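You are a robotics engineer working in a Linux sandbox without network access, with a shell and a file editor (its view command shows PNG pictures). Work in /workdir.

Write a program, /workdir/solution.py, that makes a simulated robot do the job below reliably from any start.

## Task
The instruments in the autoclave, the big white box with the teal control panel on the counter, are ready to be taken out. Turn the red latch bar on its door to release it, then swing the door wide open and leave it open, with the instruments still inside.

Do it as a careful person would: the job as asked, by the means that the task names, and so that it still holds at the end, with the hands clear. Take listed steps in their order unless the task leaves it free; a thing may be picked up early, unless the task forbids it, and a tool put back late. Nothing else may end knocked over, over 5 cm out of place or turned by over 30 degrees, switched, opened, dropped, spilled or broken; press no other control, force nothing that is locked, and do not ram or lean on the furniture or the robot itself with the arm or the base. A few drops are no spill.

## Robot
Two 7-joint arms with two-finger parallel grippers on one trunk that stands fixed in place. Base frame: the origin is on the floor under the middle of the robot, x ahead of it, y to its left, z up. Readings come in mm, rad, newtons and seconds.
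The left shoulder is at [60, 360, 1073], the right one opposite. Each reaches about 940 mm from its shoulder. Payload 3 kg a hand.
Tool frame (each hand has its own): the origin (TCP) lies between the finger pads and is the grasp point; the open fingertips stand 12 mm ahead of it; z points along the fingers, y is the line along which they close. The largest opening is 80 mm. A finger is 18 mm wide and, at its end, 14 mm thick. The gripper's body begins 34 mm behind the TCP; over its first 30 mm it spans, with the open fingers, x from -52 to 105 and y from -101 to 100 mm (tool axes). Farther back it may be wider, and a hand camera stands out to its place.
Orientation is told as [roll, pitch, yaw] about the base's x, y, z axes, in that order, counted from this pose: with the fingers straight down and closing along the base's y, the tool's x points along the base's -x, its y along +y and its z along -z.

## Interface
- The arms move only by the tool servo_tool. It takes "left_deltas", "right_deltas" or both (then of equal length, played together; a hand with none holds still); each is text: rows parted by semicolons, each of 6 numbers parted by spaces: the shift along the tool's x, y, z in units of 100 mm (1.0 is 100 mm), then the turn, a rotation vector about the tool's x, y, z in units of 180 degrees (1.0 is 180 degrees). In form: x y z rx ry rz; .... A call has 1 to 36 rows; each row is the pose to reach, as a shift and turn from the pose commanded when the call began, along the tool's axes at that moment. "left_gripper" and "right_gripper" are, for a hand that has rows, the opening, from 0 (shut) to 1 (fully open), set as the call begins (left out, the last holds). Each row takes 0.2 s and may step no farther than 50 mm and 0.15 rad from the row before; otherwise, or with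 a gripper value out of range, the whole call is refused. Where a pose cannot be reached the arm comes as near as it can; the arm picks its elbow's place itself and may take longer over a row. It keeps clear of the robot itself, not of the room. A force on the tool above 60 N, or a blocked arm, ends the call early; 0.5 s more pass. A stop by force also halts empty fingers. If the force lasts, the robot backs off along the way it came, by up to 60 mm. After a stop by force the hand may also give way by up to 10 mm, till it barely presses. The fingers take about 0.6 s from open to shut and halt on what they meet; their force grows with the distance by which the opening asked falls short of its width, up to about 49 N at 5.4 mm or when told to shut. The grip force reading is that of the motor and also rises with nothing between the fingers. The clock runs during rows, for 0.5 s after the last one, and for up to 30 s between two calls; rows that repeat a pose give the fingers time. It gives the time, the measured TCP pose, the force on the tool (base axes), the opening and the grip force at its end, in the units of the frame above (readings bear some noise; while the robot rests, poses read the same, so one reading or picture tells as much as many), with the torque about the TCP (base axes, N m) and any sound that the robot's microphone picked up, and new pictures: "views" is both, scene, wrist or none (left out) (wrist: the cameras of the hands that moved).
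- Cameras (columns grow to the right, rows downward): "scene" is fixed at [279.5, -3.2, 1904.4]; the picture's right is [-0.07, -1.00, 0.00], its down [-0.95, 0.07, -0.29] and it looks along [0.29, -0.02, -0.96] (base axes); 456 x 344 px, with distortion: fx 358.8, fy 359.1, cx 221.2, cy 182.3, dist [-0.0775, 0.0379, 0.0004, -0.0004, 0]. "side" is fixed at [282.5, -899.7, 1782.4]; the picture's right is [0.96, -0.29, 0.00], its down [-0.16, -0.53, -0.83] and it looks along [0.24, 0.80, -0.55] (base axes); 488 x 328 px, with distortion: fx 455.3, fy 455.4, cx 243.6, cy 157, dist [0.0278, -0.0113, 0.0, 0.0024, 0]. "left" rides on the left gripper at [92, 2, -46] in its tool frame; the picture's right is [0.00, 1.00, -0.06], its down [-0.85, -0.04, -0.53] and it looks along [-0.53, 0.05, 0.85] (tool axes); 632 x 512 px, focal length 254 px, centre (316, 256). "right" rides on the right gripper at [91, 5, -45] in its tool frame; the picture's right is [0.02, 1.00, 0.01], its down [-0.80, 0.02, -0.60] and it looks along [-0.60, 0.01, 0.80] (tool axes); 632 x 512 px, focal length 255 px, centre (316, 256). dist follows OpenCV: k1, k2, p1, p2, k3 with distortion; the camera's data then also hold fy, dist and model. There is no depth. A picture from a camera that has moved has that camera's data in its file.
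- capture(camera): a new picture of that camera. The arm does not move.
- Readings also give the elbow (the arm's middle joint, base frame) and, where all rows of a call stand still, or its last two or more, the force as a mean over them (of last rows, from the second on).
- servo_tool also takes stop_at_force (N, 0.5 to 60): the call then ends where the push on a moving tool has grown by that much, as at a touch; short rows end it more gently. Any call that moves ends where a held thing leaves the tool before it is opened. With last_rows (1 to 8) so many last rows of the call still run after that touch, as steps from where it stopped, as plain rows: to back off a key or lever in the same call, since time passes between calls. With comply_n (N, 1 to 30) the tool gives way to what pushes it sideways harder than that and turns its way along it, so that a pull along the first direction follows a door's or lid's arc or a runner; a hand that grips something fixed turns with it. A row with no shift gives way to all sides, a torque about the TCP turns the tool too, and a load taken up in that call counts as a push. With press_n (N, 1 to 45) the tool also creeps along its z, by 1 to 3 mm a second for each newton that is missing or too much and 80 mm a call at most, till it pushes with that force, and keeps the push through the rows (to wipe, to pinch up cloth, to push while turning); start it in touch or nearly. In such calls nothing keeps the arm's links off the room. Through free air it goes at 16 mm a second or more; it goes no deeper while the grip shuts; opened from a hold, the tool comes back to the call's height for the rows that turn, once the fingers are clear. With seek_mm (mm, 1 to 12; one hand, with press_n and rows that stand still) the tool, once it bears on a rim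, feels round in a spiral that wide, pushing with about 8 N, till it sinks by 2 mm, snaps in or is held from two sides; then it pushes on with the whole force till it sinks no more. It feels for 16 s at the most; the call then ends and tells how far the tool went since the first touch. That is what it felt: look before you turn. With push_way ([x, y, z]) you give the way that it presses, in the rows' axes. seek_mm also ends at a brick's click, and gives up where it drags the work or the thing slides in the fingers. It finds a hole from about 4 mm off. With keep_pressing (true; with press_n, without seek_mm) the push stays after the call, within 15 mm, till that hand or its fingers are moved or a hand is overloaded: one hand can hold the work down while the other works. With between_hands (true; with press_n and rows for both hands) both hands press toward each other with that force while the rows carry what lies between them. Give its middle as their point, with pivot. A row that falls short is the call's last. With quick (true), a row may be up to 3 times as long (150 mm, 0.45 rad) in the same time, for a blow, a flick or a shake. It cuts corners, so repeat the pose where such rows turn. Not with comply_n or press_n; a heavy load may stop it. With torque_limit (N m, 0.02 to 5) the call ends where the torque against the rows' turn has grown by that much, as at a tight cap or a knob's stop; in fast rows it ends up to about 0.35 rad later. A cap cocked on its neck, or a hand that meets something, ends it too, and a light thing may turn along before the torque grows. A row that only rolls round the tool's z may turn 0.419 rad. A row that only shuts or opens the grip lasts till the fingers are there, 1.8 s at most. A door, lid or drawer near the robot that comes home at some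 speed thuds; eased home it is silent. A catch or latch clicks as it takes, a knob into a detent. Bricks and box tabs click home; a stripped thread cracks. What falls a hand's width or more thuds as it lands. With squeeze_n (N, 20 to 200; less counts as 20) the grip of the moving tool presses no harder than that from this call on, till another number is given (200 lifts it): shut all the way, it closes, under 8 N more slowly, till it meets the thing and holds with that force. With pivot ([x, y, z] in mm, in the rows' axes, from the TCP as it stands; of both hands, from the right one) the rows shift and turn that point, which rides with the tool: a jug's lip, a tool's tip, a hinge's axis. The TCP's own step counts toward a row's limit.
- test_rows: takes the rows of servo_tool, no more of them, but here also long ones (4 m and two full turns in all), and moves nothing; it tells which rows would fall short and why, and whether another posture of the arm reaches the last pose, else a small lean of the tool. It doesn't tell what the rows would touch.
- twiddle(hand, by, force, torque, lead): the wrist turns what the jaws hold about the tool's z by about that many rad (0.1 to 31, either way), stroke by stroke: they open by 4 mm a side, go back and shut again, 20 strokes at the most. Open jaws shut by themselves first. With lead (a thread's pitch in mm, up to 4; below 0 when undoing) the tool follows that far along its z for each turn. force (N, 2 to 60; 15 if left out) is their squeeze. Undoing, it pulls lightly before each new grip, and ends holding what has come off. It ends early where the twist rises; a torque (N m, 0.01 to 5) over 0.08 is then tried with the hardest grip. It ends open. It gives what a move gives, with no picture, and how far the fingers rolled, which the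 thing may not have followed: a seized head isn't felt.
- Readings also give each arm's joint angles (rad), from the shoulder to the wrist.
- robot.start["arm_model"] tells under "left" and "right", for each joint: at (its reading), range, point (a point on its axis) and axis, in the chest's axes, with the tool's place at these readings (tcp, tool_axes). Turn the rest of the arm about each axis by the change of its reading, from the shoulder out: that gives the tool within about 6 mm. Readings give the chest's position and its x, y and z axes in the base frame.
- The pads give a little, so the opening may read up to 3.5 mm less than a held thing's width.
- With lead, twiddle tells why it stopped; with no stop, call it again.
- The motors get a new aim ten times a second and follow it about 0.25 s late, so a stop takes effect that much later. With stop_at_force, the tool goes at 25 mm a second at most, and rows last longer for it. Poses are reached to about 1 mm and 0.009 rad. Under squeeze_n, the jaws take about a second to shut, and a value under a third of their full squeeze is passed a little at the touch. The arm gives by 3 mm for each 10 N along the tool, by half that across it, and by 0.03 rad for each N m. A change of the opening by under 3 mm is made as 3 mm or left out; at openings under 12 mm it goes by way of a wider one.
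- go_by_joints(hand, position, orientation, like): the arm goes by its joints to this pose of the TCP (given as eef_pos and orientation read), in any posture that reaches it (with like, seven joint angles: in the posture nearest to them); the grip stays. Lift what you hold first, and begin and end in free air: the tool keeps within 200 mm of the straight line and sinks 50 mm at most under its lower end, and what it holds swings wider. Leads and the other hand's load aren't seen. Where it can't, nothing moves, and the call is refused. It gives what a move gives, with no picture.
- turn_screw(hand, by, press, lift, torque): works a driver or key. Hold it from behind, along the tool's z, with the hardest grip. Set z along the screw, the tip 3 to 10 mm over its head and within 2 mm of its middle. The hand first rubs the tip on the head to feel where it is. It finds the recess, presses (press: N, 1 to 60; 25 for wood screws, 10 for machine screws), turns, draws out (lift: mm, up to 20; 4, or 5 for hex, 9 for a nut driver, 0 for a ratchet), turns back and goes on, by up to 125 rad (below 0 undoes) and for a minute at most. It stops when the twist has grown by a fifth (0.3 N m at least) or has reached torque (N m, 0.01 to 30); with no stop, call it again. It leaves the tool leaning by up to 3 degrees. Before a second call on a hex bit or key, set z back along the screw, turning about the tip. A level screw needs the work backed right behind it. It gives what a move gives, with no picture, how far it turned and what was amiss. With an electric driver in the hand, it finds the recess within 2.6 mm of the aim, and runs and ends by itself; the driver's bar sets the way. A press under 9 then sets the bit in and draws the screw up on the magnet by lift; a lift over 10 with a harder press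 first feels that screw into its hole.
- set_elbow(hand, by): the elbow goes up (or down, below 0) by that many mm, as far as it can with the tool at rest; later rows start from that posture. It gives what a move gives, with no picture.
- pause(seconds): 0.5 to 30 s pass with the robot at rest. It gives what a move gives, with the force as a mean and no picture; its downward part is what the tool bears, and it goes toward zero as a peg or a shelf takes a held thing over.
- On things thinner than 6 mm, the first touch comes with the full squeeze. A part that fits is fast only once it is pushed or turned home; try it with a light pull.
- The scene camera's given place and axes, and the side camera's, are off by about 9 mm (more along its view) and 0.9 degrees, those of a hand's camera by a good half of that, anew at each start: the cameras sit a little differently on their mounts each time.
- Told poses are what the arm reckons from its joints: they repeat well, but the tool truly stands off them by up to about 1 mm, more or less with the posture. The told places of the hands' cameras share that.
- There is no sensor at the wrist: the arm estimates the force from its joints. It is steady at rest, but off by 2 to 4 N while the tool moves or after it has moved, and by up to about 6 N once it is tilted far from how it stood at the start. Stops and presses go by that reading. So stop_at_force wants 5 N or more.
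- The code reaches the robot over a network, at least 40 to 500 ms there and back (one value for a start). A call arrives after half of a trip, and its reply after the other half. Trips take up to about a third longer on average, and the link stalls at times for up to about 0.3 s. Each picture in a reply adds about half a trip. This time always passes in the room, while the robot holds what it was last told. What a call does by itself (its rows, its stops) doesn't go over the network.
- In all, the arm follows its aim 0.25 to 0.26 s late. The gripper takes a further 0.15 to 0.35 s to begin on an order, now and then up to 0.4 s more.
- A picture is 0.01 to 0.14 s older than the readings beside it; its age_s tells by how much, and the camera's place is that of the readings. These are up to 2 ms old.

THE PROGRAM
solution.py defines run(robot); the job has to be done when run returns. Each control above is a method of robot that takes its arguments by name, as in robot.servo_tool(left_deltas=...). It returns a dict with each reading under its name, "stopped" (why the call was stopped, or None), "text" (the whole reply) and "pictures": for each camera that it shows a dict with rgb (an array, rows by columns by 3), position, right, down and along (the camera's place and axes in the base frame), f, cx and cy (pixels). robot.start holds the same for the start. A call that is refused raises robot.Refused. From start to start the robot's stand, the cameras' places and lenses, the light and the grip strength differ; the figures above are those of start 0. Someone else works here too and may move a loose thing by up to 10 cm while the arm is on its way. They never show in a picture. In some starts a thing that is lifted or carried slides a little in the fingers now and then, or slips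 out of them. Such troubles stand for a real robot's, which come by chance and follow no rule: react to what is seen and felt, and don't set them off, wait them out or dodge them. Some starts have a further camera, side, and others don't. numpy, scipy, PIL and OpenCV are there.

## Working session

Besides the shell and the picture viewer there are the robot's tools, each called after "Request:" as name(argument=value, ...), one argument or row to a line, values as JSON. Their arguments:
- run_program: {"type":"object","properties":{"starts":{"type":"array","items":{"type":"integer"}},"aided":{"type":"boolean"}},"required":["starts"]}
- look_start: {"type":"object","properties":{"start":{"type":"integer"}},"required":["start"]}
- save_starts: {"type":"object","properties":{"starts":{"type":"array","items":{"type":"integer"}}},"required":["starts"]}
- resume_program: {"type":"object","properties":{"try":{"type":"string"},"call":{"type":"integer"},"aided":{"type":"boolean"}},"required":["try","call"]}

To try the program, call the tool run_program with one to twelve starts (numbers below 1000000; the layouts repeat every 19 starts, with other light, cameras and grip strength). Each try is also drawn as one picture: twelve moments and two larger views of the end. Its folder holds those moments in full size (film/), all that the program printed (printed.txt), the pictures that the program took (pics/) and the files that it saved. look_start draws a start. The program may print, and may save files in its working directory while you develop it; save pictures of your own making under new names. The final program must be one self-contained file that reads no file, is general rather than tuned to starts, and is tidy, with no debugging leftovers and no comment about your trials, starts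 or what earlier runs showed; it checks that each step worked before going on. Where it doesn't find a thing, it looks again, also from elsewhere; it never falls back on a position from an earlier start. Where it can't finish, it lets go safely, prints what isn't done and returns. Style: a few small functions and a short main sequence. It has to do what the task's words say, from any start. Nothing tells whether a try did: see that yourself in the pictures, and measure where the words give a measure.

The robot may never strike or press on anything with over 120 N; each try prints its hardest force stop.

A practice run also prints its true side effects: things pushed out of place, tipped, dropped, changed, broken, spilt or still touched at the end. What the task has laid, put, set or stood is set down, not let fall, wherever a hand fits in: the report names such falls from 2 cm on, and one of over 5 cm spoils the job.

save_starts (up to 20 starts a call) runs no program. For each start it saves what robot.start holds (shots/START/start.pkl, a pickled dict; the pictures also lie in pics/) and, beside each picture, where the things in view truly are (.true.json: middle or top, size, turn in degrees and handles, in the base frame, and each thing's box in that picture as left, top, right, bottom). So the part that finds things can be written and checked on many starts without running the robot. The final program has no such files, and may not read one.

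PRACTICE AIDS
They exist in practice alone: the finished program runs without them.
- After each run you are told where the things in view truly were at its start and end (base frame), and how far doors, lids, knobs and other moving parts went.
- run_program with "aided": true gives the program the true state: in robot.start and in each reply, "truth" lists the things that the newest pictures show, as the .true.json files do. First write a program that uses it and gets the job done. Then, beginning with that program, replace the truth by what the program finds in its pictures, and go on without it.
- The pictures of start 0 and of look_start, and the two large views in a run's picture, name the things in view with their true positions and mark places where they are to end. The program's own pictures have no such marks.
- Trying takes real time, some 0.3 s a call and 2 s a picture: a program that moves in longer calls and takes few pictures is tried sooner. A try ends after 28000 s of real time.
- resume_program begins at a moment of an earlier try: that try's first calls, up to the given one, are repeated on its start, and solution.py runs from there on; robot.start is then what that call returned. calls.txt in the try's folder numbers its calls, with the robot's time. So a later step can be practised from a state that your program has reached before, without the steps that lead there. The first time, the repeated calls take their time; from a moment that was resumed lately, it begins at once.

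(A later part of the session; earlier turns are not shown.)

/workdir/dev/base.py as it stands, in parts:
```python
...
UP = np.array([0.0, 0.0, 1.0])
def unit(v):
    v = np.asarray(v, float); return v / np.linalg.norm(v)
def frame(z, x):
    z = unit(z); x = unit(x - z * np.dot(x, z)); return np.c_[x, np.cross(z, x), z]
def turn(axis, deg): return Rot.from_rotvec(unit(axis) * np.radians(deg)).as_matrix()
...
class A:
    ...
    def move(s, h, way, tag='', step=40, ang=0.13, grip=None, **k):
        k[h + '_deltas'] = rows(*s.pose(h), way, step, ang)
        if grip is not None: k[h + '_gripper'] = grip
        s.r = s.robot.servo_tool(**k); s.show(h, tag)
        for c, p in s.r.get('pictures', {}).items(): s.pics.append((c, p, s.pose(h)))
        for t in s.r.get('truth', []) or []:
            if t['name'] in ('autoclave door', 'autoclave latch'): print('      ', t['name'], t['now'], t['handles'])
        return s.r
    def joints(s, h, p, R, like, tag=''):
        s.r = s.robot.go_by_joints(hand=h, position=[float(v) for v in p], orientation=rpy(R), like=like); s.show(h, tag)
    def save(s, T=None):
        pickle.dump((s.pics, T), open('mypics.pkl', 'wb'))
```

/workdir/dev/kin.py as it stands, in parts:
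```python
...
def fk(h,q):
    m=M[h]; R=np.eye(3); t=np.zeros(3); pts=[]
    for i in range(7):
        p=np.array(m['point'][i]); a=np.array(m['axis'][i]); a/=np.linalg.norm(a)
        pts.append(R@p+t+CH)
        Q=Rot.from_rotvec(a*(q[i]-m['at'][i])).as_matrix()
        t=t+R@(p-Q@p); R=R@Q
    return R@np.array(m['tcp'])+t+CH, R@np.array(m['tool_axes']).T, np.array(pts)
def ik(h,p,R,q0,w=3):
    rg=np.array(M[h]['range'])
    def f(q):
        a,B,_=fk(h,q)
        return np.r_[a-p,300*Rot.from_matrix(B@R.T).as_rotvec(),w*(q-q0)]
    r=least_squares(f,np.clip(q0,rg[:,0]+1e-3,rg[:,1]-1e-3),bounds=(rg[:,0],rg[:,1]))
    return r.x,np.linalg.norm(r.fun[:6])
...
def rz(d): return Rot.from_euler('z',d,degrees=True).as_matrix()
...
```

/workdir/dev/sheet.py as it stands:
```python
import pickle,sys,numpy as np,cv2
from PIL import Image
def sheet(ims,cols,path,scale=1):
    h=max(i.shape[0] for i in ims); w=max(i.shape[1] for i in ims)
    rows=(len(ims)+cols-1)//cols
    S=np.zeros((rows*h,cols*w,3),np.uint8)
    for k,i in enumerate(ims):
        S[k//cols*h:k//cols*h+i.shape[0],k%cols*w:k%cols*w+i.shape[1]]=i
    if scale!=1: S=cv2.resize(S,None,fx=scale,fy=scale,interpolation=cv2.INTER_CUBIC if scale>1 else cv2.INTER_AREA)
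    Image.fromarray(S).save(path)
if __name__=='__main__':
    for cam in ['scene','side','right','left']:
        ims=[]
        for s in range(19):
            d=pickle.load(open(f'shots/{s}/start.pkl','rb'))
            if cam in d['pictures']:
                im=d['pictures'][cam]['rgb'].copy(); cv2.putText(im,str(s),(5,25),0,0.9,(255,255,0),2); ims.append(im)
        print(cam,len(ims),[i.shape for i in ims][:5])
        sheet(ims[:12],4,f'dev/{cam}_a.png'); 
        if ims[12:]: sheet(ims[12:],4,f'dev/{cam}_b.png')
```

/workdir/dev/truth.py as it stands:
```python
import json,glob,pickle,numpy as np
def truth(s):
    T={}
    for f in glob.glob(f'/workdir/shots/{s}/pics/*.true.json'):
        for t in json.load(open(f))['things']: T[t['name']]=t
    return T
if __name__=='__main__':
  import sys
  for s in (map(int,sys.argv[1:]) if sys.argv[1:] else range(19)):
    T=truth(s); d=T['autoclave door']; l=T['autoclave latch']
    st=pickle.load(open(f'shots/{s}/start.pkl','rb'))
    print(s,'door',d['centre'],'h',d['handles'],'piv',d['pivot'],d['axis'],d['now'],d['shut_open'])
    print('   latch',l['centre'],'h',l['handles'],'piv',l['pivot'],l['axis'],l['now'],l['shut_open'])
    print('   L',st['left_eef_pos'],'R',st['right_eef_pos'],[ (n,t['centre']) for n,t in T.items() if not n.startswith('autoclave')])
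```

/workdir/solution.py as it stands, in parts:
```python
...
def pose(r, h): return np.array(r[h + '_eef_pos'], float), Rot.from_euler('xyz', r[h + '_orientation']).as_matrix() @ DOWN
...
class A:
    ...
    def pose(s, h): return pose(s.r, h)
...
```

View /workdir/dev/v.png

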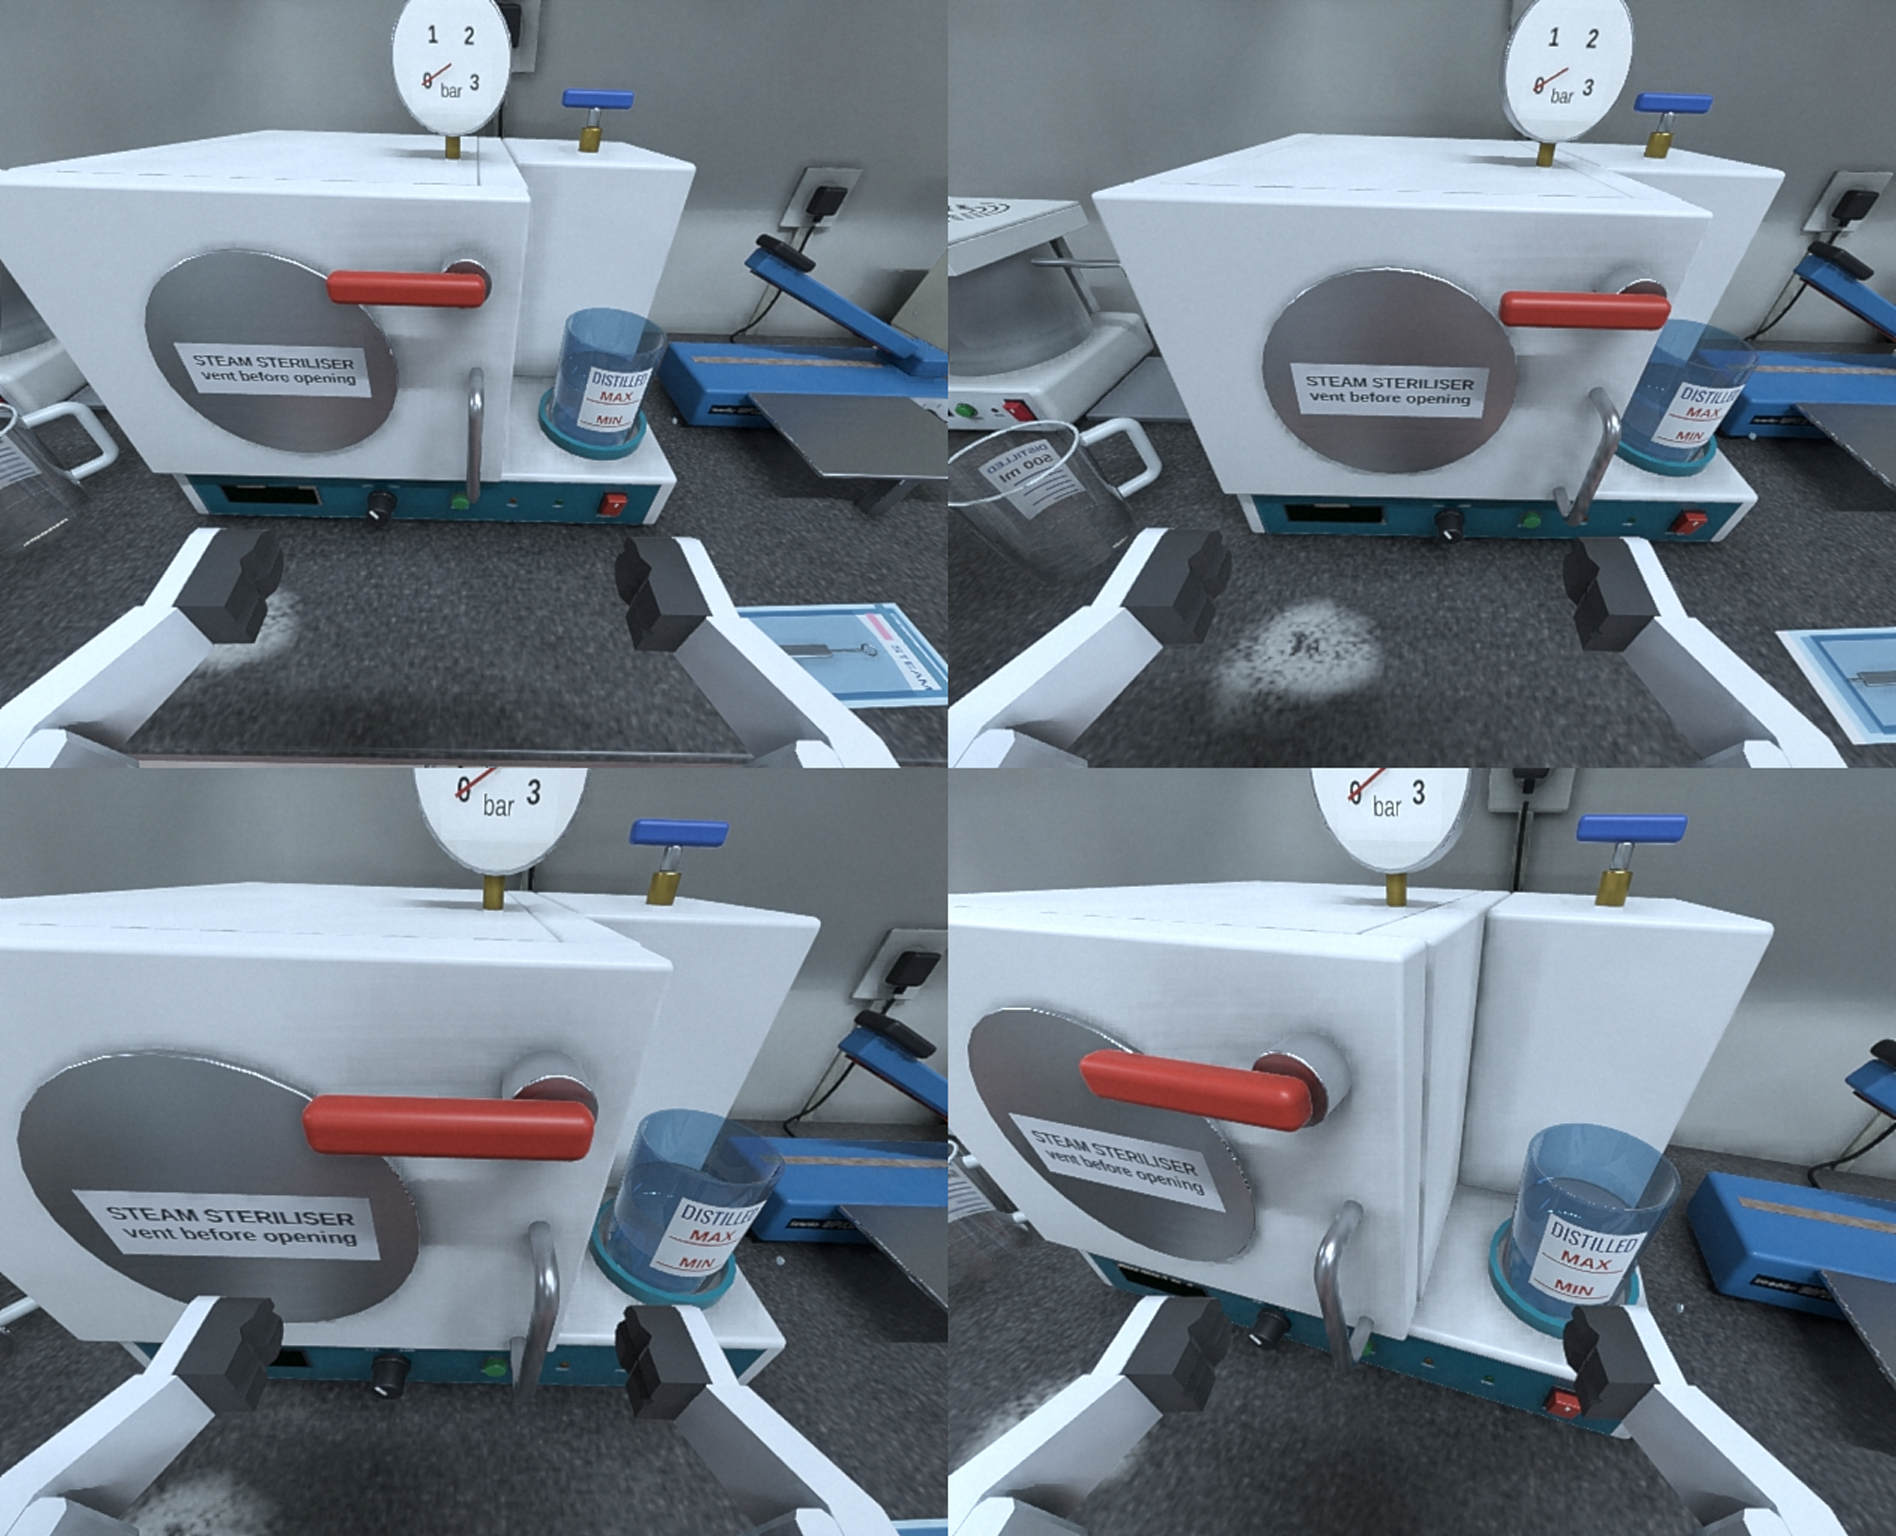

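```bash
cd /workdir; cat dev/base.py > solution.py; cat >> solution.py <<'E'
def run(robot):
    a = A(robot)
    T = {t['name']: t for t in robot.start['truth']}
    d, l = T['autoclave door'], T['autoclave latch']
    lp, hp = np.array(l['pivot']), np.array(d['pivot'])
    t = unit((hp - lp) * [1, 1, 0]); n = np.cross(t, UP)
    H = np.array(d['handles'][0]); B = np.array(l['handles'][0])
    R = frame(n, UP); RL = frame(n, t)
    h = 'right'
    a.joints('right', lp - 190 * n - 0 * UP, R, [0.02, 0.1, 0.37, 1.89, -2.29, 0.6, -0.8], 'view')
    a.move(h, [(B - 80 * n, RL)], 'pre', views='both', grip=0.55)
    a.move(h, [(B, RL)], 'in', views='wrist', step=20)
    a.move(h, [(B, RL)], 'shut', views='wrist', grip=0)
    for deg in (10, 20, 40, 60, 70, 78, 82, 86):
        Q = turn(n, deg)
        a.move(h, [(lp + Q @ (B - lp), Q @ RL)], 'latch %d' % deg, ang=0.08, views='wrist' if deg in (40, 86) else 'none')
    Q = turn(n, 80); B2 = lp + Q @ (B - lp)
    a.move(h, [(B2, Q @ RL)], 'open', grip=0.55)
    a.move(h, [(B2 - 70 * n, Q @ RL)], 'back', views='both')
    a.move(h, [(H - 65 * n, R)], 'pre', views='wrist')
    a.move(h, [(H, R)], 'in', step=20)
    a.move(h, [(H, R)], 'shut', views='wrist', grip=0)
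    last = 0
    for deg in (1, 2, 4, 8, 15, 30, 45, 55):
        way = [(hp + turn(-UP, x) @ (H - hp), turn(-UP, x) @ R) for x in np.linspace(last, deg, 2 + (deg - last) // 3)[1:]]
        a.move(h, way, 'door %d' % deg, views='both' if deg in (4, 30, 55) else 'none'); last = deg
    p, Q = way[-1]
    a.move(h, [(p, Q)], 'open', grip=0.55)
    a.move(h, [(p - 50 * Q[:, 2], Q)], 'back', views='both')
    robot.pause(seconds=5)
    a.move(h, [(p - 50 * Q[:, 2], Q)], 'rest', views='both')
    robot.capture(camera='side')
    a.save(T)
E
```

```text
(no output)
```

Request:
run_program(
  starts=[0],
  aided=true,
)

```text
start 0: the program ran to its end; ended at 46 s after 30 calls; force stops 0; side effects: none; picture: runs/004_start0/film.png
truly, at the start (base frame, mm): autoclave door middle [782.0, -17.0, 1119.0], turned to 0.0 degrees (shut 0.0, open 100.0); autoclave latch middle [740.0, -118.0, 1196.0], turned to -0.0 degrees (shut 0.0, open 80.0); distilled-water jug middle [807.0, 297.0, 971.0], turned 139.0 degrees; autoclave switch middle [761.0, -287.0, 960.0], turned to -9.0 degrees (shut -9.0, open 9.0); autoclave tank middle [846.0, -280.0, 1053.0], turned -93.0 degrees; curette pouch middle [647.0, -443.0, 913.0], turned 180.0 degrees; autoclave start key middle [769.0, -136.0, 960.0], slid to -0.0 (shut 0.0, open 3.0); autoclave programme dial middle [766.0, -58.0, 956.0], turned to -30.0 degrees (shut -30.0, open 30.0)
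truly, at the end (base frame, mm): autoclave door middle [648.0, 44.0, 1119.0], turned to 54.8 degrees (shut 0.0, open 100.0); autoclave latch middle [528.0, 12.0, 1215.0], turned to 80.0 degrees (shut 0.0, open 80.0); autoclave programme dial middle [766.0, -58.0, 956.0], turned to -30.0 degrees (shut -30.0, open 30.0); distilled-water jug middle [807.0, 297.0, 971.0], turned 139.0 degrees; autoclave start key middle [769.0, -136.0, 960.0], slid to -0.0 (shut 0.0, open 3.0); thumb forceps middle [921.0, -23.0, 1031.0], turned 87.0 degrees
truly, parts that move: autoclave door turns from 0 (shut) to 100 (open) degrees: 0 at the start, 0 to 54.8 on the way, 54.8 at the end; autoclave latch turns from 0 (shut) to 80 (open) degrees: -0 at the start, -0 to 80 on the way, 80 at the end; autoclave switch turns from -9 (shut) to 9 (open) degrees: -9 at the start, -9 to -9 on the way, -9 at the end; autoclave start key slides from 0 (shut) to 3 (open) mm: -0 at the start, -0 to -0 on the way, -0 at the end; autoclave programme dial turns from -30 (shut) to 30 (open) degrees: -30 at the start, -30 to -30 on the way, -30 at the end; steam vent valve turns from 0 (shut) to 90 (open) degrees: 0 at the start, 0 to 0 on the way, 0 at the end
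latch 80.0 [[696.0, -120.0, 1243.0]]
door 15 t 32.3 [653.2, -122.9, 1069.4] [3.014, 1.567, -0.435] F [3.8, 2.3, 5.2] T [0.37, -0.21, 0.21] gap 10.3 48.9 q [-0.248, 0.262, 0.869, 2.246, -2.201, 1.281, -0.696] stop None
    > right joints allow a turn about the tool's z of: [3.316, -2.967]
       autoclave door 14.9 [[654.0, -123.0, 1069.0]]
       autoclave latch 80.0 [[664.0, -109.0, 1243.0]]
door 30 t 34.1 [588.7, -82.8, 1069.4] [3.112, 1.569, -0.591] F [5.2, 5.8, 8.0] T [0.36, -0.21, 0.03] gap 10.3 49.1 q [-0.082, 0.353, 0.958, 2.203, -1.887, 1.674, -0.77] stop None
    > right joints allow a turn about the tool's z of: [3.316, -2.793]
       autoclave door 29.9 [[589.0, -83.0, 1069.0]]
       autoclave latch 80.0 [[603.0, -72.0, 1243.0]]
door 45 t 36.0 [536.4, -27.3, 1069.3] [-1.972, 1.57, 0.339] F [8.0, 5.5, 8.5] T [0.27, -0.27, -0.02] gap 10.3 49.2 q [0.19, 0.583, 0.944, 1.946, -1.698, 2.105, -0.787] stop None
    > right joints allow a turn about the tool's z of: [2.793, -2.793]
       autoclave door 44.9 [[537.0, -28.0, 1069.0]]
       autoclave latch 80.0 [[553.0, -20.0, 1243.0]]
door 55 t 37.3 [511.7, 14.6, 1069.4] [-0.881, 1.571, 1.257] F [11.0, 5.7, 8.1] T [0.11, -0.26, -0.32] gap 10.3 49.4 q [0.396, 0.744, 0.878, 1.677, -1.627, 2.327, -0.792] stop None
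    > right joints allow a turn about the tool's z of: [2.793, -2.793]
       autoclave door 54.4 [[512.0, 14.0, 1069.0]]
       autoclave latch 80.0 [[529.0, 19.0, 1243.0]]
open t 38.7 [507.1, 16.8, 1066.1] [0.075, 1.569, 2.217] F [1.4, 2.4, -0.3] T [0.29, -0.43, 0.05] gap 44.3 0.0 q [0.405, 0.749, 0.88, 1.679, -1.62, 2.33, -0.785] stop None
    > right joints allow a turn about the tool's z of: [2.793, -2.793]
       autoclave door 54.8 [[511.0, 15.0, 1069.0]]
       autoclave latch 80.0 [[528.0, 20.0, 1243.0]]
back t 39.6 [483.6, 57.8, 1069.0] [-0.021, 1.567, 2.119] F [2.5, 1.1, -0.7] T [0.23, -0.42, 0.01] gap 44.3 0.1 q [0.517, 0.826, 0.878, 1.55, -1.646, 2.409, -0.815] stop None
    > right joints allow a turn about the tool's z of: [2.793, -2.793]
       autoclave door 54.8 [[511.0, 15.0, 1069.0]]
       autoclave latch 80.0 [[528.0, 20.0, 1243.0]]
rest t 46.1 [483.2, 59.4, 1068.8] [2.065, 1.564, -2.087] F [1.5, 1.3, -0.6] T [0.2, -0.2, -0.01] gap 44.3 0.1 q [0.529, 0.834, 0.869, 1.536, -1.649, 2.417, -0.826] stop None
    > right joints allow a turn about the tool's z of: [2.793, -2.793]
       autoclave door 54.8 [[511.0, 15.0, 1069.0]]
       autoclave latch 80.0 [[528.0, 20.0, 1243.0]]
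```

```bash
cd /workdir; grep -v "joints allow" runs/004_start0/printed.txt | sed 's/ q \[[^]]*\]//' | tr '\n' '~' | sed 's/~ *autoclave/ |/g' | tr '~' '\n' | head -26; ls runs/004_start0/pics | grep png | tr '\n' ' '; python3 -c "
import sys,glob; sys.path.insert(0,'dev')
from sheet import *
fs=sorted(glob.glob('runs/004_start0/pics/*.png'))[4:]
fs=[f for f in fs if 'right' in f][:8]+fs[-3:]
ims=[np.array(Image.open(f).convert('RGB')) for f in fs]
sheet(ims,4,'dev/v.png',0.75)"
```

```text
solution.py:52: UserWarning: Gimbal lock detected. Setting third angle to zero since it is not possible to uniquely determine all angles.
  a.joints('right', lp - 190 * n - 0 * UP, R, [0.02, 0.1, 0.37, 1.89, -2.29, 0.6, -0.8], 'view')
view t 3.8 [570.8, -130.1, 1196.0] [0.346, 1.571, -2.836] F [0.6, 0.8, -0.3] T [0.24, -0.24, 0.3] gap 80.0 0.0 stop None
pre t 7.0 [654.6, -85.3, 1196.5] [1.571, 0.0, -1.616] F [2.2, 1.5, -0.8] T [0.3, -0.29, 0.23] gap 44.1 0.1 stop None | door 0.0 [[726.0, -145.0, 1069.0]] | latch -0.0 [[734.0, -89.0, 1196.0]]
in t 8.4 [734.0, -88.8, 1195.1] [1.571, 0.0, -1.618] F [2.2, 2.1, -0.6] T [0.21, -0.34, 0.3] gap 44.1 0.1 stop None | door 0.0 [[726.0, -145.0, 1069.0]] | latch -0.0 [[734.0, -89.0, 1196.0]]
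shut t 9.9 [734.0, -89.1, 1196.1] [1.571, 0.011, -1.611] F [1.7, 1.6, -1.0] T [0.61, -0.06, 0.3] gap 16.8 49.0 stop None | door 0.0 [[726.0, -145.0, 1069.0]] | latch 0.8 [[734.0, -89.0, 1197.0]]
latch 10 t 11.2 [734.0, -89.6, 1201.8] [1.573, 0.133, -1.611] F [2.4, 1.1, -10.5] T [-0.67, -0.05, 0.43] gap 16.8 48.6 stop None | door 0.0 [[726.0, -145.0, 1069.0]] | latch 7.3 [[734.0, -89.0, 1202.0]]
latch 20 t 12.5 [733.8, -92.4, 1212.6] [1.57, 0.372, -1.612] F [1.1, 2.2, -20.5] T [0.08, -0.65, 0.05] gap 16.8 49.4 stop None | door -0.0 [[726.0, -145.0, 1069.0]] | latch 21.0 [[734.0, -92.0, 1213.0]]
latch 40 t 14.1 [733.4, -100.3, 1226.3] [1.571, 0.7, -1.612] F [0.5, 2.8, -27.9] T [-0.02, -0.28, 0.17] gap 16.8 49.0 stop None | door -0.0 [[726.0, -145.0, 1069.0]] | latch 40.0 [[734.0, -100.0, 1227.0]]
latch 60 t 15.7 [732.9, -112.5, 1236.2] [1.571, 1.04, -1.613] F [-0.1, 3.8, -32.4] T [-0.11, -0.33, 0.17] gap 16.8 49.5 stop None | door -0.0 [[726.0, -145.0, 1069.0]] | latch 59.4 [[733.0, -112.0, 1237.0]]
latch 70 t 16.9 [732.6, -120.2, 1240.6] [1.571, 1.221, -1.613] F [1.0, 5.4, -34.8] T [-0.35, 0.12, -0.28] gap 16.8 48.9 stop None | door -0.0 [[726.0, -145.0, 1069.0]] | latch 69.8 [[733.0, -120.0, 1241.0]]
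latch 78 t 17.9 [732.3, -126.1, 1242.2] [1.558, 1.351, -1.625] F [1.9, 6.7, -34.8] T [-0.36, -0.71, 0.32] gap 16.8 48.4 stop None | door 0.0 [[726.0, -145.0, 1069.0]] | latch 77.2 [[732.0, -126.0, 1243.0]]
latch 82 t 18.9 [732.2, -128.5, 1242.9] [1.511, 1.424, -1.672] F [1.2, 9.3, -34.3] T [-0.67, -0.2, 0.23] gap 17.2 49.1 stop None | door -0.0 [[726.0, -145.0, 1069.0]] | latch 80.0 [[732.0, -128.0, 1243.0]]
latch 86 t 19.7 [732.0, -128.1, 1243.6] [1.565, 1.499, -1.618] F [6.7, 19.1, -35.3] T [-0.68, -0.15, -0.04] gap 18.7 48.9 stop None | door 0.1 [[726.0, -145.0, 1069.0]] | latch 80.0 [[732.0, -128.0, 1243.0]]
open t 21.8 [733.0, -137.3, 1248.7] [1.662, 1.429, -1.527] F [2.0, 0.5, -0.3] T [0.2, -0.22, 0.47] gap 43.7 0.1 stop None | door 0.0 [[726.0, -145.0, 1069.0]] | latch 80.0 [[732.0, -128.0, 1243.0]]
back t 23.0 [662.1, -125.4, 1242.8] [1.562, 1.4, -1.623] F [2.5, 1.9, -0.1] T [0.34, -0.17, 0.25] gap 43.7 0.2 stop None | door 0.0 [[726.0, -145.0, 1069.0]] | latch 80.0 [[732.0, -128.0, 1243.0]]
pre t 24.8 [660.8, -142.9, 1068.4] [0.398, 1.571, -2.788] F [1.5, 1.0, 0.2] T [0.25, -0.04, 0.25] gap 43.7 0.0 stop None | door 0.0 [[726.0, -145.0, 1069.0]] | latch 80.0 [[732.0, -128.0, 1243.0]]
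in t 26.3 [726.0, -144.8, 1069.7] [0.682, 1.567, -2.503] F [1.2, 1.8, -0.7] T [0.42, -0.32, 0.2] gap 43.7 0.1 stop None | door 0.0 [[726.0, -145.0, 1069.0]] | latch 80.0 [[732.0, -128.0, 1243.0]]
shut t 27.7 [726.0, -144.9, 1069.6] [0.533, 1.569, -2.653] F [1.5, 1.4, -0.5] T [0.49, -0.31, 0.17] gap 10.5 49.5 stop None | door 0.0 [[726.0, -145.0, 1069.0]] | latch 80.0 [[732.0, -128.0, 1243.0]]
door 1 t 28.6 [722.8, -144.1, 1069.2] [2.361, 1.571, -0.836] F [8.1, 1.7, 1.3] T [0.34, -0.33, 0.44] gap 10.5 49.4 stop None | door 0.6 [[723.0, -144.0, 1069.0]] | latch 80.0 [[730.0, -128.0, 1243.0]]
door 2 t 29.3 [714.2, -142.6, 1069.3] [3.07, 1.571, -0.148] F [2.9, 3.1, 2.1] T [0.4, -0.01, 0.37] gap 10.5 48.6 stop None | door 2.3 [[715.0, -143.0, 1069.0]] | latch 80.0 [[721.0, -127.0, 1243.0]]
door 4 t 30.1 [705.8, -140.9, 1069.4] [3.126, 1.571, -0.129] F [1.6, 1.2, 5.4] T [0.27, -0.43, 0.49] gap 10.3 49.6 stop None | door 4.0 [[706.0, -141.0, 1069.0]] | latch 80.0 [[714.0, -125.0, 1243.0]]
door 8 t 31.2 [686.9, -135.7, 1069.2] [3.019, 1.571, -0.307] F [2.4, 4.0, 5.5] T [0.29, -0.03, 0.3] gap 10.3 49.3 stop None | door 7.9 [[687.0, -136.0, 1069.0]] | latch 80.0 [[696.0, -120.0, 1243.0]]
door 15 t 32.3 [653.2, -122.9, 1069.4] [3.014, 1.567, -0.435] F [3.8, 2.3, 5.2] T [0.37, -0.21, 0.21] gap 10.3 48.9 stop None | door 14.9 [[654.0, -123.0, 1069.0]] | latch 80.0 [[664.0, -109.0, 1243.0]]
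door 30 t 34.1 [588.7, -82.8, 1069.4] [3.112, 1.569, -0.591] F [5.2, 5.8, 8.0] T [0.36, -0.21, 0.03] gap 10.3 49.1 stop None | door 29.9 [[589.0, -83.0, 1069.0]] | latch 80.0 [[603.0, -72.0, 1243.0]]
door 45 t 36.0 [536.4, -27.3, 1069.3] [-1.972, 1.57, 0.339] F [8.0, 5.5, 8.5] T [0.27, -0.27, -0.02] gap 10.3 49.2 stop None | door 44.9 [[537.0, -28.0, 1069.0]] | latch 80.0 [[553.0, -20.0, 1243.0]]
000_left.png 000_right.png 000_scene.png 000_side.png 002_right.png 002_scene.png 003_right.png 004_right.png 008_right.png 014_right.png 016_right.png 016_scene.png 017_right.png 019_right.png 023_right.png 023_scene.png 026_right.png 026_scene.png 028_right.png 028_scene.png 030_right.png 030_scene.png 033_right.png 033_scene.png 034_side.png 
```

View /workdir/dev/v.png

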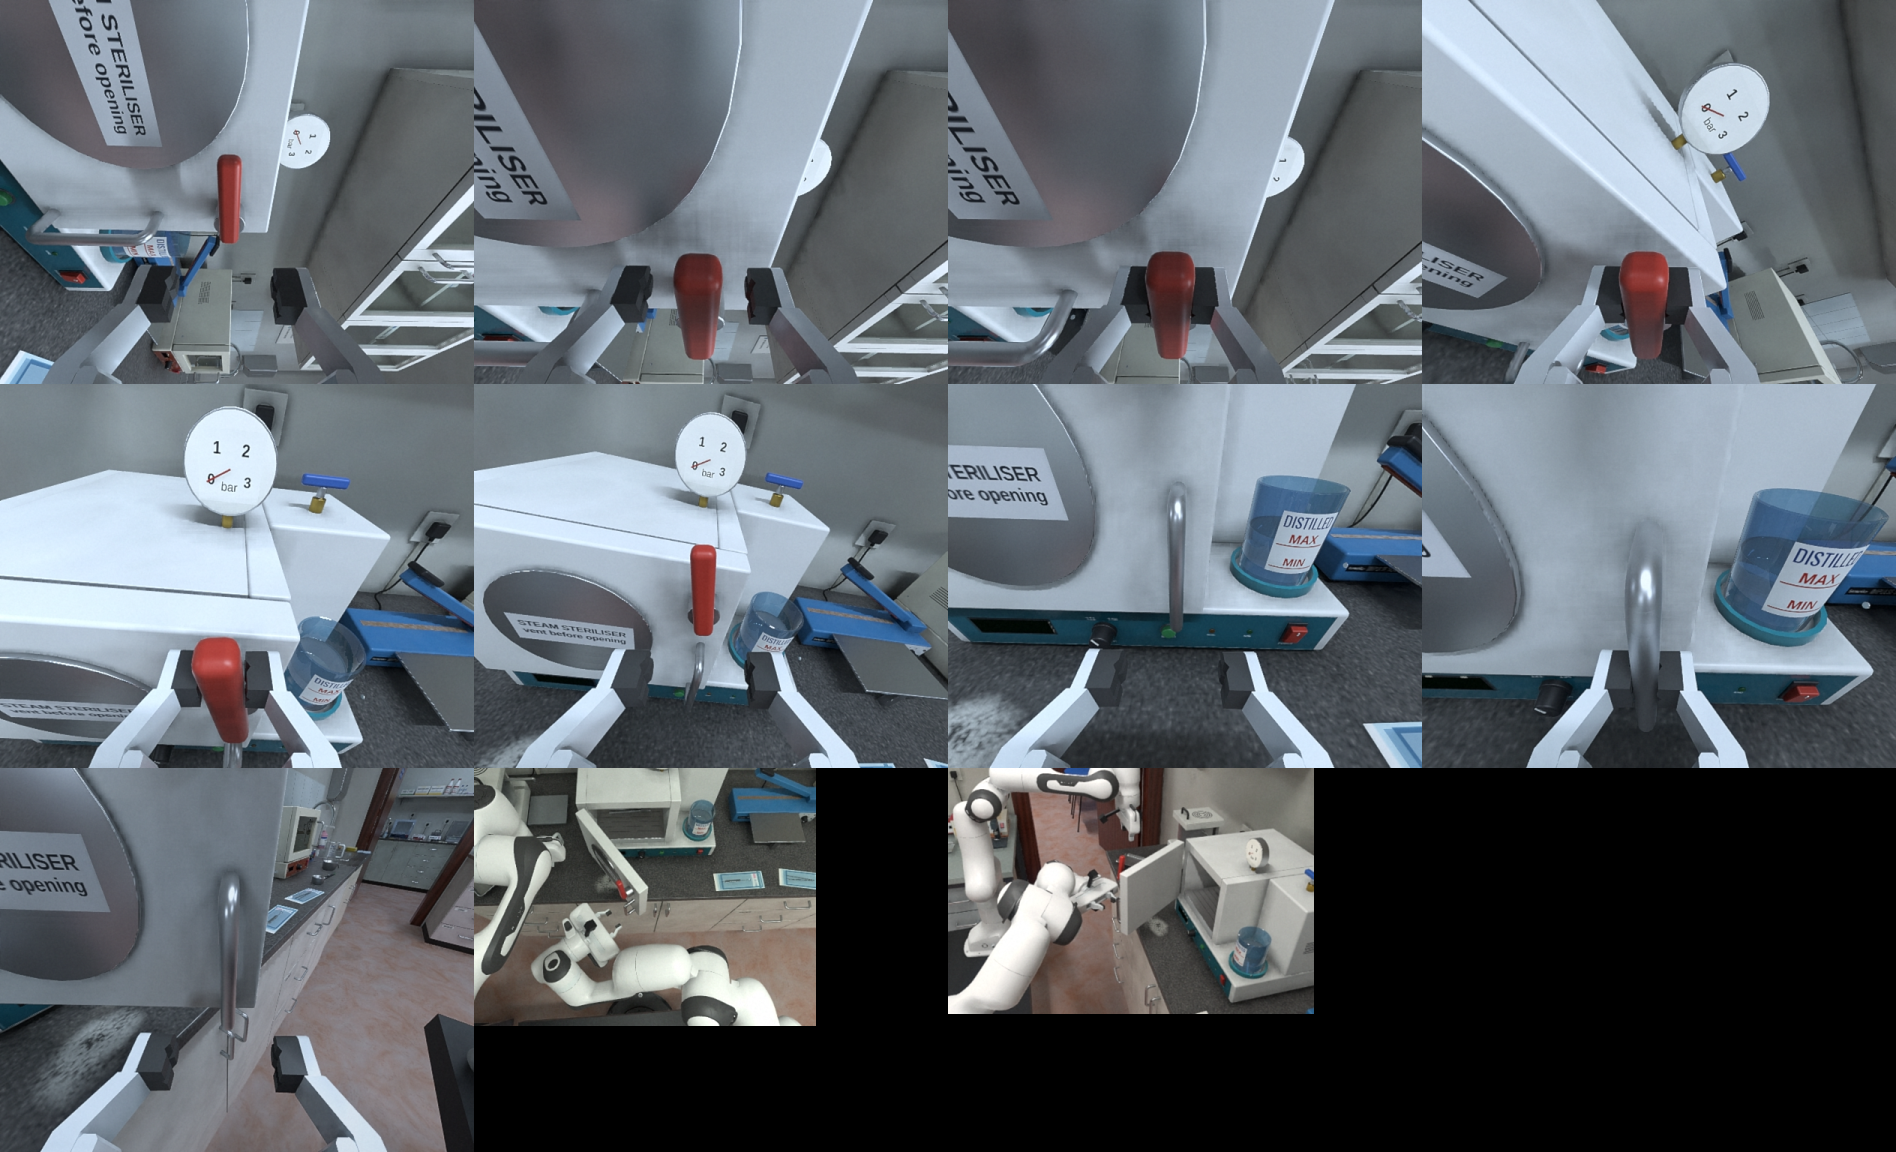

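```bash
cd /workdir/dev; cat > k2.py <<'E'
from kin import *
np.set_printoptions(precision=2,suppress=True,linewidth=160)
for s in [0,5,10,9,18,16]:
    T=truth(s); d=T['autoclave door']; l=T['autoclave latch']
    n=np.array(l['axis']); n/=np.linalg.norm(n); t=np.cross([0,0,1],n)
    lp=np.array(l['pivot']); hp=np.array(d['pivot']); H=np.array(d['handles'][0])+[0,0,10]
    print('start',s)
    q=np.array([-0.4,0.3,0,1.9,1.6,1.6,-2.3])
    best=[]
    for q5 in (-1.6,1.6):
        for q7 in (-2.3,-0.8,0.8):
            q[4]=q5;q[6]=q7
            best.append(ik('left',np.array([430,480,H[2]+60]),rz(-80)@frame([1,0,0],[0,0,1]),q.copy(),w=0.3))
    if s==0:
        for b in best: print(b)
    q=[b[0] for b in best if b[1]<1 and abs(b[0][2])<0.8][0]; print(' park',q)
    for a in (96,80,65,55,45,35):
        Q=rz(-a)
        q,e=ik('left',hp+Q@(H-hp),Q@frame(n,[0,0,1]),q)
        q2,e2=ik('left',hp+Q@(H-60*n-hp),Q@frame(n,[0,0,1]),q)
        print(' door',a,q,'%.1f'%e,fk('left',q)[2][[3,4]].ravel().round(),q2[4].round(2))
E
python3 k2.py
```

```text
start 0
(array([ 0.47,  1.64, -1.54,  2.21, -1.52,  3.12, -3.16]), np.float64(0.001272866995619813))
(array([-0.61, -0.03, -0.24,  2.31,  1.09,  2.06,  0.74]), np.float64(0.0010991093845284397))
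(array([-0.6 , -0.03, -0.25,  2.31,  1.09,  2.06,  0.74]), np.float64(0.0007880681205146315))
(array([ 1.04, -1.73, -1.16,  2.51, -0.42,  1.01, -3.65]), np.float64(184.8798669655273))
(array([-0.63, -0.03, -0.22,  2.31,  1.09,  2.06,  0.74]), np.float64(0.0006209139366145332))
(array([-0.62, -0.03, -0.23,  2.31,  1.09,  2.06,  0.74]), np.float64(0.0002791491251260131))
 park [-0.61 -0.03 -0.24  2.31  1.09  2.06  0.74]
 door 96 [-0.27  0.06  0.09  2.37  1.31  1.78  0.69] 0.0 [ 159.  379. 1384.  468.  433. 1147.] 1.22
 door 80 [-0.15 -0.14  0.21  2.61  1.73  1.48  0.67] 0.0 [  98.  348. 1397.  402.  338. 1148.] 1.59
 door 65 [-0.01 -0.19  0.38  2.63  2.22  1.17  0.57] 0.0 [  77.  330. 1398.  370.  238. 1153.] 2.1
 door 55 [ 0.06 -0.12  0.48  2.54  2.55  0.97  0.42] 0.0 [  93.  320. 1395.  370.  173. 1159.] 2.48
 door 45 [0.1  0.01 0.53 2.38 2.86 0.83 0.19] 2.9 [ 128.  311. 1389.  387.  117. 1166.] 2.85
 door 35 [ 2.13  1.73 -1.65  2.18  2.86  0.71  1.95] 38.4 [ -35.   51. 1030.  348.  -15. 1084.] 2.86
start 5
 park [-0.66  0.11 -0.17  2.33  1.04  1.99  0.58]
 door 96 [-0.34  0.27  0.1   2.3   1.35  1.68  0.56] 0.0 [ 217.  407. 1356.  488.  467. 1077.] 1.26
 door 80 [-0.24  0.13  0.21  2.51  1.78  1.43  0.49] 0.0 [ 181.  372. 1376.  440.  373. 1081.] 1.65
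 door 65 [-0.11  0.1   0.33  2.53  2.26  1.2   0.37] 0.0 [ 172.  345. 1379.  424.  279. 1085.] 2.15
 door 55 [-0.03  0.15  0.39  2.46  2.58  1.07  0.23] 0.0 [ 183.  332. 1374.  430.  221. 1089.] 2.52
 door 45 [-0.32  0.31  0.79  2.32  2.86  0.94 -0.06] 0.7 [ 222.  352. 1356.  453.  176. 1091.] 2.86
 door 35 [-0.85  1.73  1.45  2.14  2.86  0.8  -1.5 ] 16.2 [ 327.  538. 1014.  507.  190.  992.] 2.86
start 10
 park [-0.6  -0.05 -0.24  2.31  1.09  2.07  0.76]
 door 96 [-0.18  0.28  0.11  2.05  1.38  1.73  0.8 ] 0.0 [ 225.  380. 1354.  560.  397. 1150.] 1.31
 door 80 [-0.07  0.11  0.21  2.29  1.73  1.39  0.73] 0.0 [ 175.  351. 1379.  493.  302. 1154.] 1.64
 door 65 [0.06 0.08 0.32 2.3  2.15 1.07 0.6 ] 0.0 [ 162.  328. 1382.  462.  202. 1162.] 2.07
 door 55 [0.14 0.14 0.38 2.2  2.45 0.87 0.43] 0.0 [ 175.  312. 1375.  460.  137. 1169.] 2.4
 door 45 [0.24 0.25 0.38 2.04 2.77 0.71 0.19] 0.0 [ 202.  293. 1360.  475.   80. 1175.] 2.75
 door 35 [ 1.57  0.63 -1.06  1.83  2.86  0.63  0.76] 34.1 [ 132.  141. 1304.  474.   -4. 1176.] 2.86
start 9
 park [-0.7   0.2  -0.13  2.33  1.02  1.94  0.49]
 door 96 [-0.27  0.48  0.2   2.11  1.31  1.62  0.56] 0.0 [ 274.  402. 1316.  549.  402. 1035.] 1.23
 door 80 [-0.19  0.35  0.29  2.33  1.71  1.39  0.45] 0.0 [ 245.  371. 1342.  491.  320. 1040.] 1.6
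 door 65 [-0.08  0.33  0.39  2.37  2.16  1.19  0.31] 0.0 [ 235.  343. 1348.  461.  235. 1045.] 2.07
 door 55 [-0.    0.36  0.45  2.32  2.47  1.08  0.18] 0.0 [ 241.  324. 1342.  456.  179. 1048.] 2.41
 door 45 [0.08 0.43 0.47 2.21 2.77 1.   0.01] 0.0 [ 255.  306. 1330.  463.  126. 1049.] 2.74
 door 35 [-0.59  1.34  1.3   2.02  2.86  0.78 -1.07] 1.6 [ 364.  469. 1124.  515.  128. 1002.] 2.86
start 18
 park [-0.6  -0.07 -0.25  2.3   1.1   2.07  0.79]
 door 96 [-0.3  -0.14  0.08  2.56  1.41  1.73  0.71] 0.0 [  97.  364. 1397.  406.  435. 1166.] 1.29
 door 80 [-0.15 -0.33  0.25  2.74  1.89  1.4   0.71] 0.0 [  35.  336. 1398.  352.  329. 1166.] 1.72
 door 65 [-0.02 -0.32  0.45  2.69  2.41  1.06  0.58] 0.0 [  31.  323. 1396.  338.  225. 1172.] 2.3
 door 55 [ 0.01 -0.21  0.56  2.55  2.75  0.87  0.38] 0.0 [  61.  316. 1397.  351.  162. 1181.] 2.7
 door 45 [-0.87 -0.83  1.45  2.38  2.86  0.81  1.02] 30.4 [ -23.  134. 1293.  346.   73. 1172.] 2.86
 door 35 [-1.05 -1.73  1.48  2.13  2.86  0.56  1.96] 19.2 [ -25.   48. 1031.  358.  -24. 1084.] 2.86
start 16
 park [-0.68  0.15 -0.16  2.33  1.03  1.97  0.54]
 door 96 [-0.33  0.24  0.15  2.41  1.37  1.64  0.49] 0.0 [ 211.  399. 1360.  463.  437. 1062.] 1.25
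 door 80 [-0.22  0.11  0.26  2.6   1.83  1.42  0.41] 0.0 [ 177.  365. 1378.  414.  346. 1065.] 1.68
 door 65 [-0.09  0.1   0.39  2.61  2.33  1.23  0.29] 0.0 [ 170.  338. 1380.  395.  256. 1068.] 2.22
 door 55 [-0.01  0.15  0.46  2.53  2.65  1.11  0.15] 0.0 [ 182.  325. 1374.  398.  199. 1071.] 2.6
 door 45 [-0.7   0.66  1.22  2.37  2.86  0.93 -0.46] 0.8 [ 276.  440. 1304.  437.  176. 1062.] 2.84
 door 35 [-0.81  1.73  1.41  2.22  2.86  0.89 -1.51] 8.4 [ 333.  529. 1011.  469.  162.  981.] 2.86
```

```bash
cd /workdir; cat > dev/base2.py <<'E'
import pickle, warnings
import numpy as np
from scipy.spatial.transform import Rotation as Rot
warnings.filterwarnings("ignore", message="Gimbal lock")
FINGERS_DOWN = np.diag([-1.0, 1.0, -1.0])
AHEAD, LEFT, UP = np.eye(3)
def unit(v):
    v = np.asarray(v, float); return v / np.linalg.norm(v)
def turn(axis, deg): return Rot.from_rotvec(unit(axis) * np.radians(deg)).as_matrix()
def level(yaw): return turn(UP, yaw) @ np.c_[UP, -LEFT, AHEAD]
class Arm:
    def __init__(self, robot, side):
        self.robot, self.side = robot, side
        self.take(robot.start); self.aim = self.pose; self.pics = []
    def take(self, r, tag=None):
        h = self.side
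        self.pose = np.array(r[h + '_eef_pos'], float), Rot.from_euler('xyz', r[h + '_orientation']).as_matrix() @ FINGERS_DOWN
        self.r = r
        if tag:
            print(tag, 't', r['time_s'], r[h + '_eef_pos'], 'yaw %.1f' % np.degrees(np.arctan2(self.pose[1][1, 2], self.pose[1][0, 2])), 'F', r[h + '_ft_force'], 'T', r[h + '_wrist_torque'], 'gap', r[h + '_finger_gap'], 'q', np.round(r[h + '_joint angles'], 1).tolist(), r['stopped'] or '')
            for l in r['text'].split('\n'):
                if not l.startswith(('left_', 'right_', 'time_s', 'chest')) and 'joints allow' not in l: print('    >', l[:300])
    def move(self, way, tag, step=40, ang=0.13, grip=None, **k):
        p0, R0 = p, R = self.aim
        out = []
        for p1, R1 in way:
            rv = Rot.from_matrix(R.T @ R1).as_rotvec()
            n = max(1, int(np.ceil(max(np.linalg.norm(p1 - p) / step, np.linalg.norm(rv) / ang))))
            for i in range(1, n + 1):
                pk = p + (p1 - p) * i / n; Rk = R @ Rot.from_rotvec(rv * i / n).as_matrix()
                out.append(np.r_[R0.T @ (pk - p0) / 100, Rot.from_matrix(R0.T @ Rk).as_rotvec() / np.pi])
            p, R = p1, R1
        k[self.side + '_deltas'] = '; '.join(' '.join('%.5f' % v for v in r) for r in out)
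        if grip is not None: k[self.side + '_gripper'] = grip
        self.take(self.robot.servo_tool(**k), tag)
        off = np.linalg.norm(self.pose[0] - p)
        if off > 2: print('     off by', (self.pose[0] - p).round(1))
        self.aim = self.pose if self.r['stopped'] or 'comply_n' in k else (p, R)
    def joints(self, p, R, like, tag):
        self.take(self.robot.go_by_joints(hand=self.side, position=[float(v) for v in p], orientation=Rot.from_matrix(R @ FINGERS_DOWN).as_euler('xyz').tolist(), like=like), tag)
        self.aim = np.array(p, float), R
    def look(self, name):
        r = self.robot.capture(camera=self.side)
        self.pics.append((name, r['pictures'][self.side], {t['name']: t for t in r.get('truth') or []}))
def arc(pose, centre, axis, deg, rows=30):
    return [(centre + turn(axis, a) @ (pose[0] - centre), turn(axis, a) @ pose[1]) for a in np.linspace(0, deg, rows + 1)[1:]]
def back(pose, d): return pose[0] - d * pose[1][:, 2], pose[1]
E
cat dev/base2.py > solution.py; cat >> solution.py <<'E'
def run(robot):
    L, R = Arm(robot, 'left'), Arm(robot, 'right')
    T = {t['name']: t for t in robot.start['truth']}
    d, l = T['autoclave door'], T['autoclave latch']
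    lp, hp = np.array(l['pivot']), np.array(d['pivot'])
    t = unit((hp - lp) * [1, 1, 0]); n = np.cross(t, UP); yaw = np.degrees(np.arctan2(n[1], n[0]))
    H = np.array(d['handles'][0]) + 12 * UP + 2 * n; B = np.array(l['handles'][0]) + 2 * n
    L.move([(np.array([450, 450, 1220.]), FINGERS_DOWN)], 'L aside')
    park = np.array([430, 480, 1180.]), level(-80)
    L.joints(*park, [-0.6, -0.05, -0.24, 2.3, 1.1, 2.05, 0.75], 'L park')
    R.move([(np.array([470, -220, 1220.]), FINGERS_DOWN)], 'R back')
    R.joints([520, -150, 1200], level(0), [-0.1, -0.4, 0.6, 2.5, -2.2, 0.65, -0.55], 'R look'); R.look('far1')
    R.move([(np.array([520, 20, 1200.]), level(0))], 'far2'); R.look('far2')
    R.move([(B - 150 * n + 150 * t, level(yaw))], 'near1'); R.look('near1')
    R.move([(B - 90 * n + 70 * t + 10 * UP, level(yaw - 40))], 'near2'); R.look('near2')
    R.move([(B - 110 * n - 55 * t - 30 * UP, level(yaw))], 'near3'); R.look('near3')
    G = B, turn(n, -90) @ level(yaw)
    R.move([back(G, 80)], 'pre', grip=0.6); R.look('near4')
    R.move([G], 'in', step=20, stop_at_force=12)
    R.move([G], 'shut', grip=0)
    R.move(arc(G, lp, n, 70, 14), 'latch70')
    R.move(arc(R.aim, lp, n, 24, 24), 'latch+', stop_at_force=8, torque_limit=0.4)
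    R.look('turned_held')
    R.move([R.aim], 'open', grip=0.6); R.aim = R.pose
    R.move([back(R.aim, 80)], 'back'); R.look('turned')
    G = H, level(yaw)
    R.move([back(G, 70)], 'pre'); R.look('handle')
    R.move([G], 'in', step=20, stop_at_force=12)
    R.move([G], 'shut', grip=0)
    R.move(arc(G, hp, -UP, 5, 5), 'crack', stop_at_force=45)
    R.move(arc(R.aim, hp, -UP, 55, 25), 'swing', comply_n=12)
    R.move([R.aim], 'open', grip=0.6); R.aim = R.pose
    R.move([back(R.aim, 45)], 'back'); R.look('half')
    R.move([(np.array([420, -200, 1150.]), level(-60)), (np.array([420, -350, 1150.]), level(-60))], 'away')
    G = arc(G, hp, -UP, 60, 1)[0]
    L.move([back(G, 130), back(G, 70)], 'L pre', grip=0.6); L.look('lhandle')
    L.move([G], 'in', step=20, stop_at_force=12)
    L.move([G], 'shut', grip=0)
    L.move(arc(L.aim, hp, -UP, 36, 20), 'swing', comply_n=12)
    L.move([L.aim], 'open', grip=0.6); L.aim = L.pose
    L.move([back(L.aim, 45), park], 'back'); L.look('end')
    pickle.dump((R.pics + L.pics, T), open('mypics.pkl', 'wb'))
E
cp solution.py dev/aided1.py
```

```text
(no output)
```

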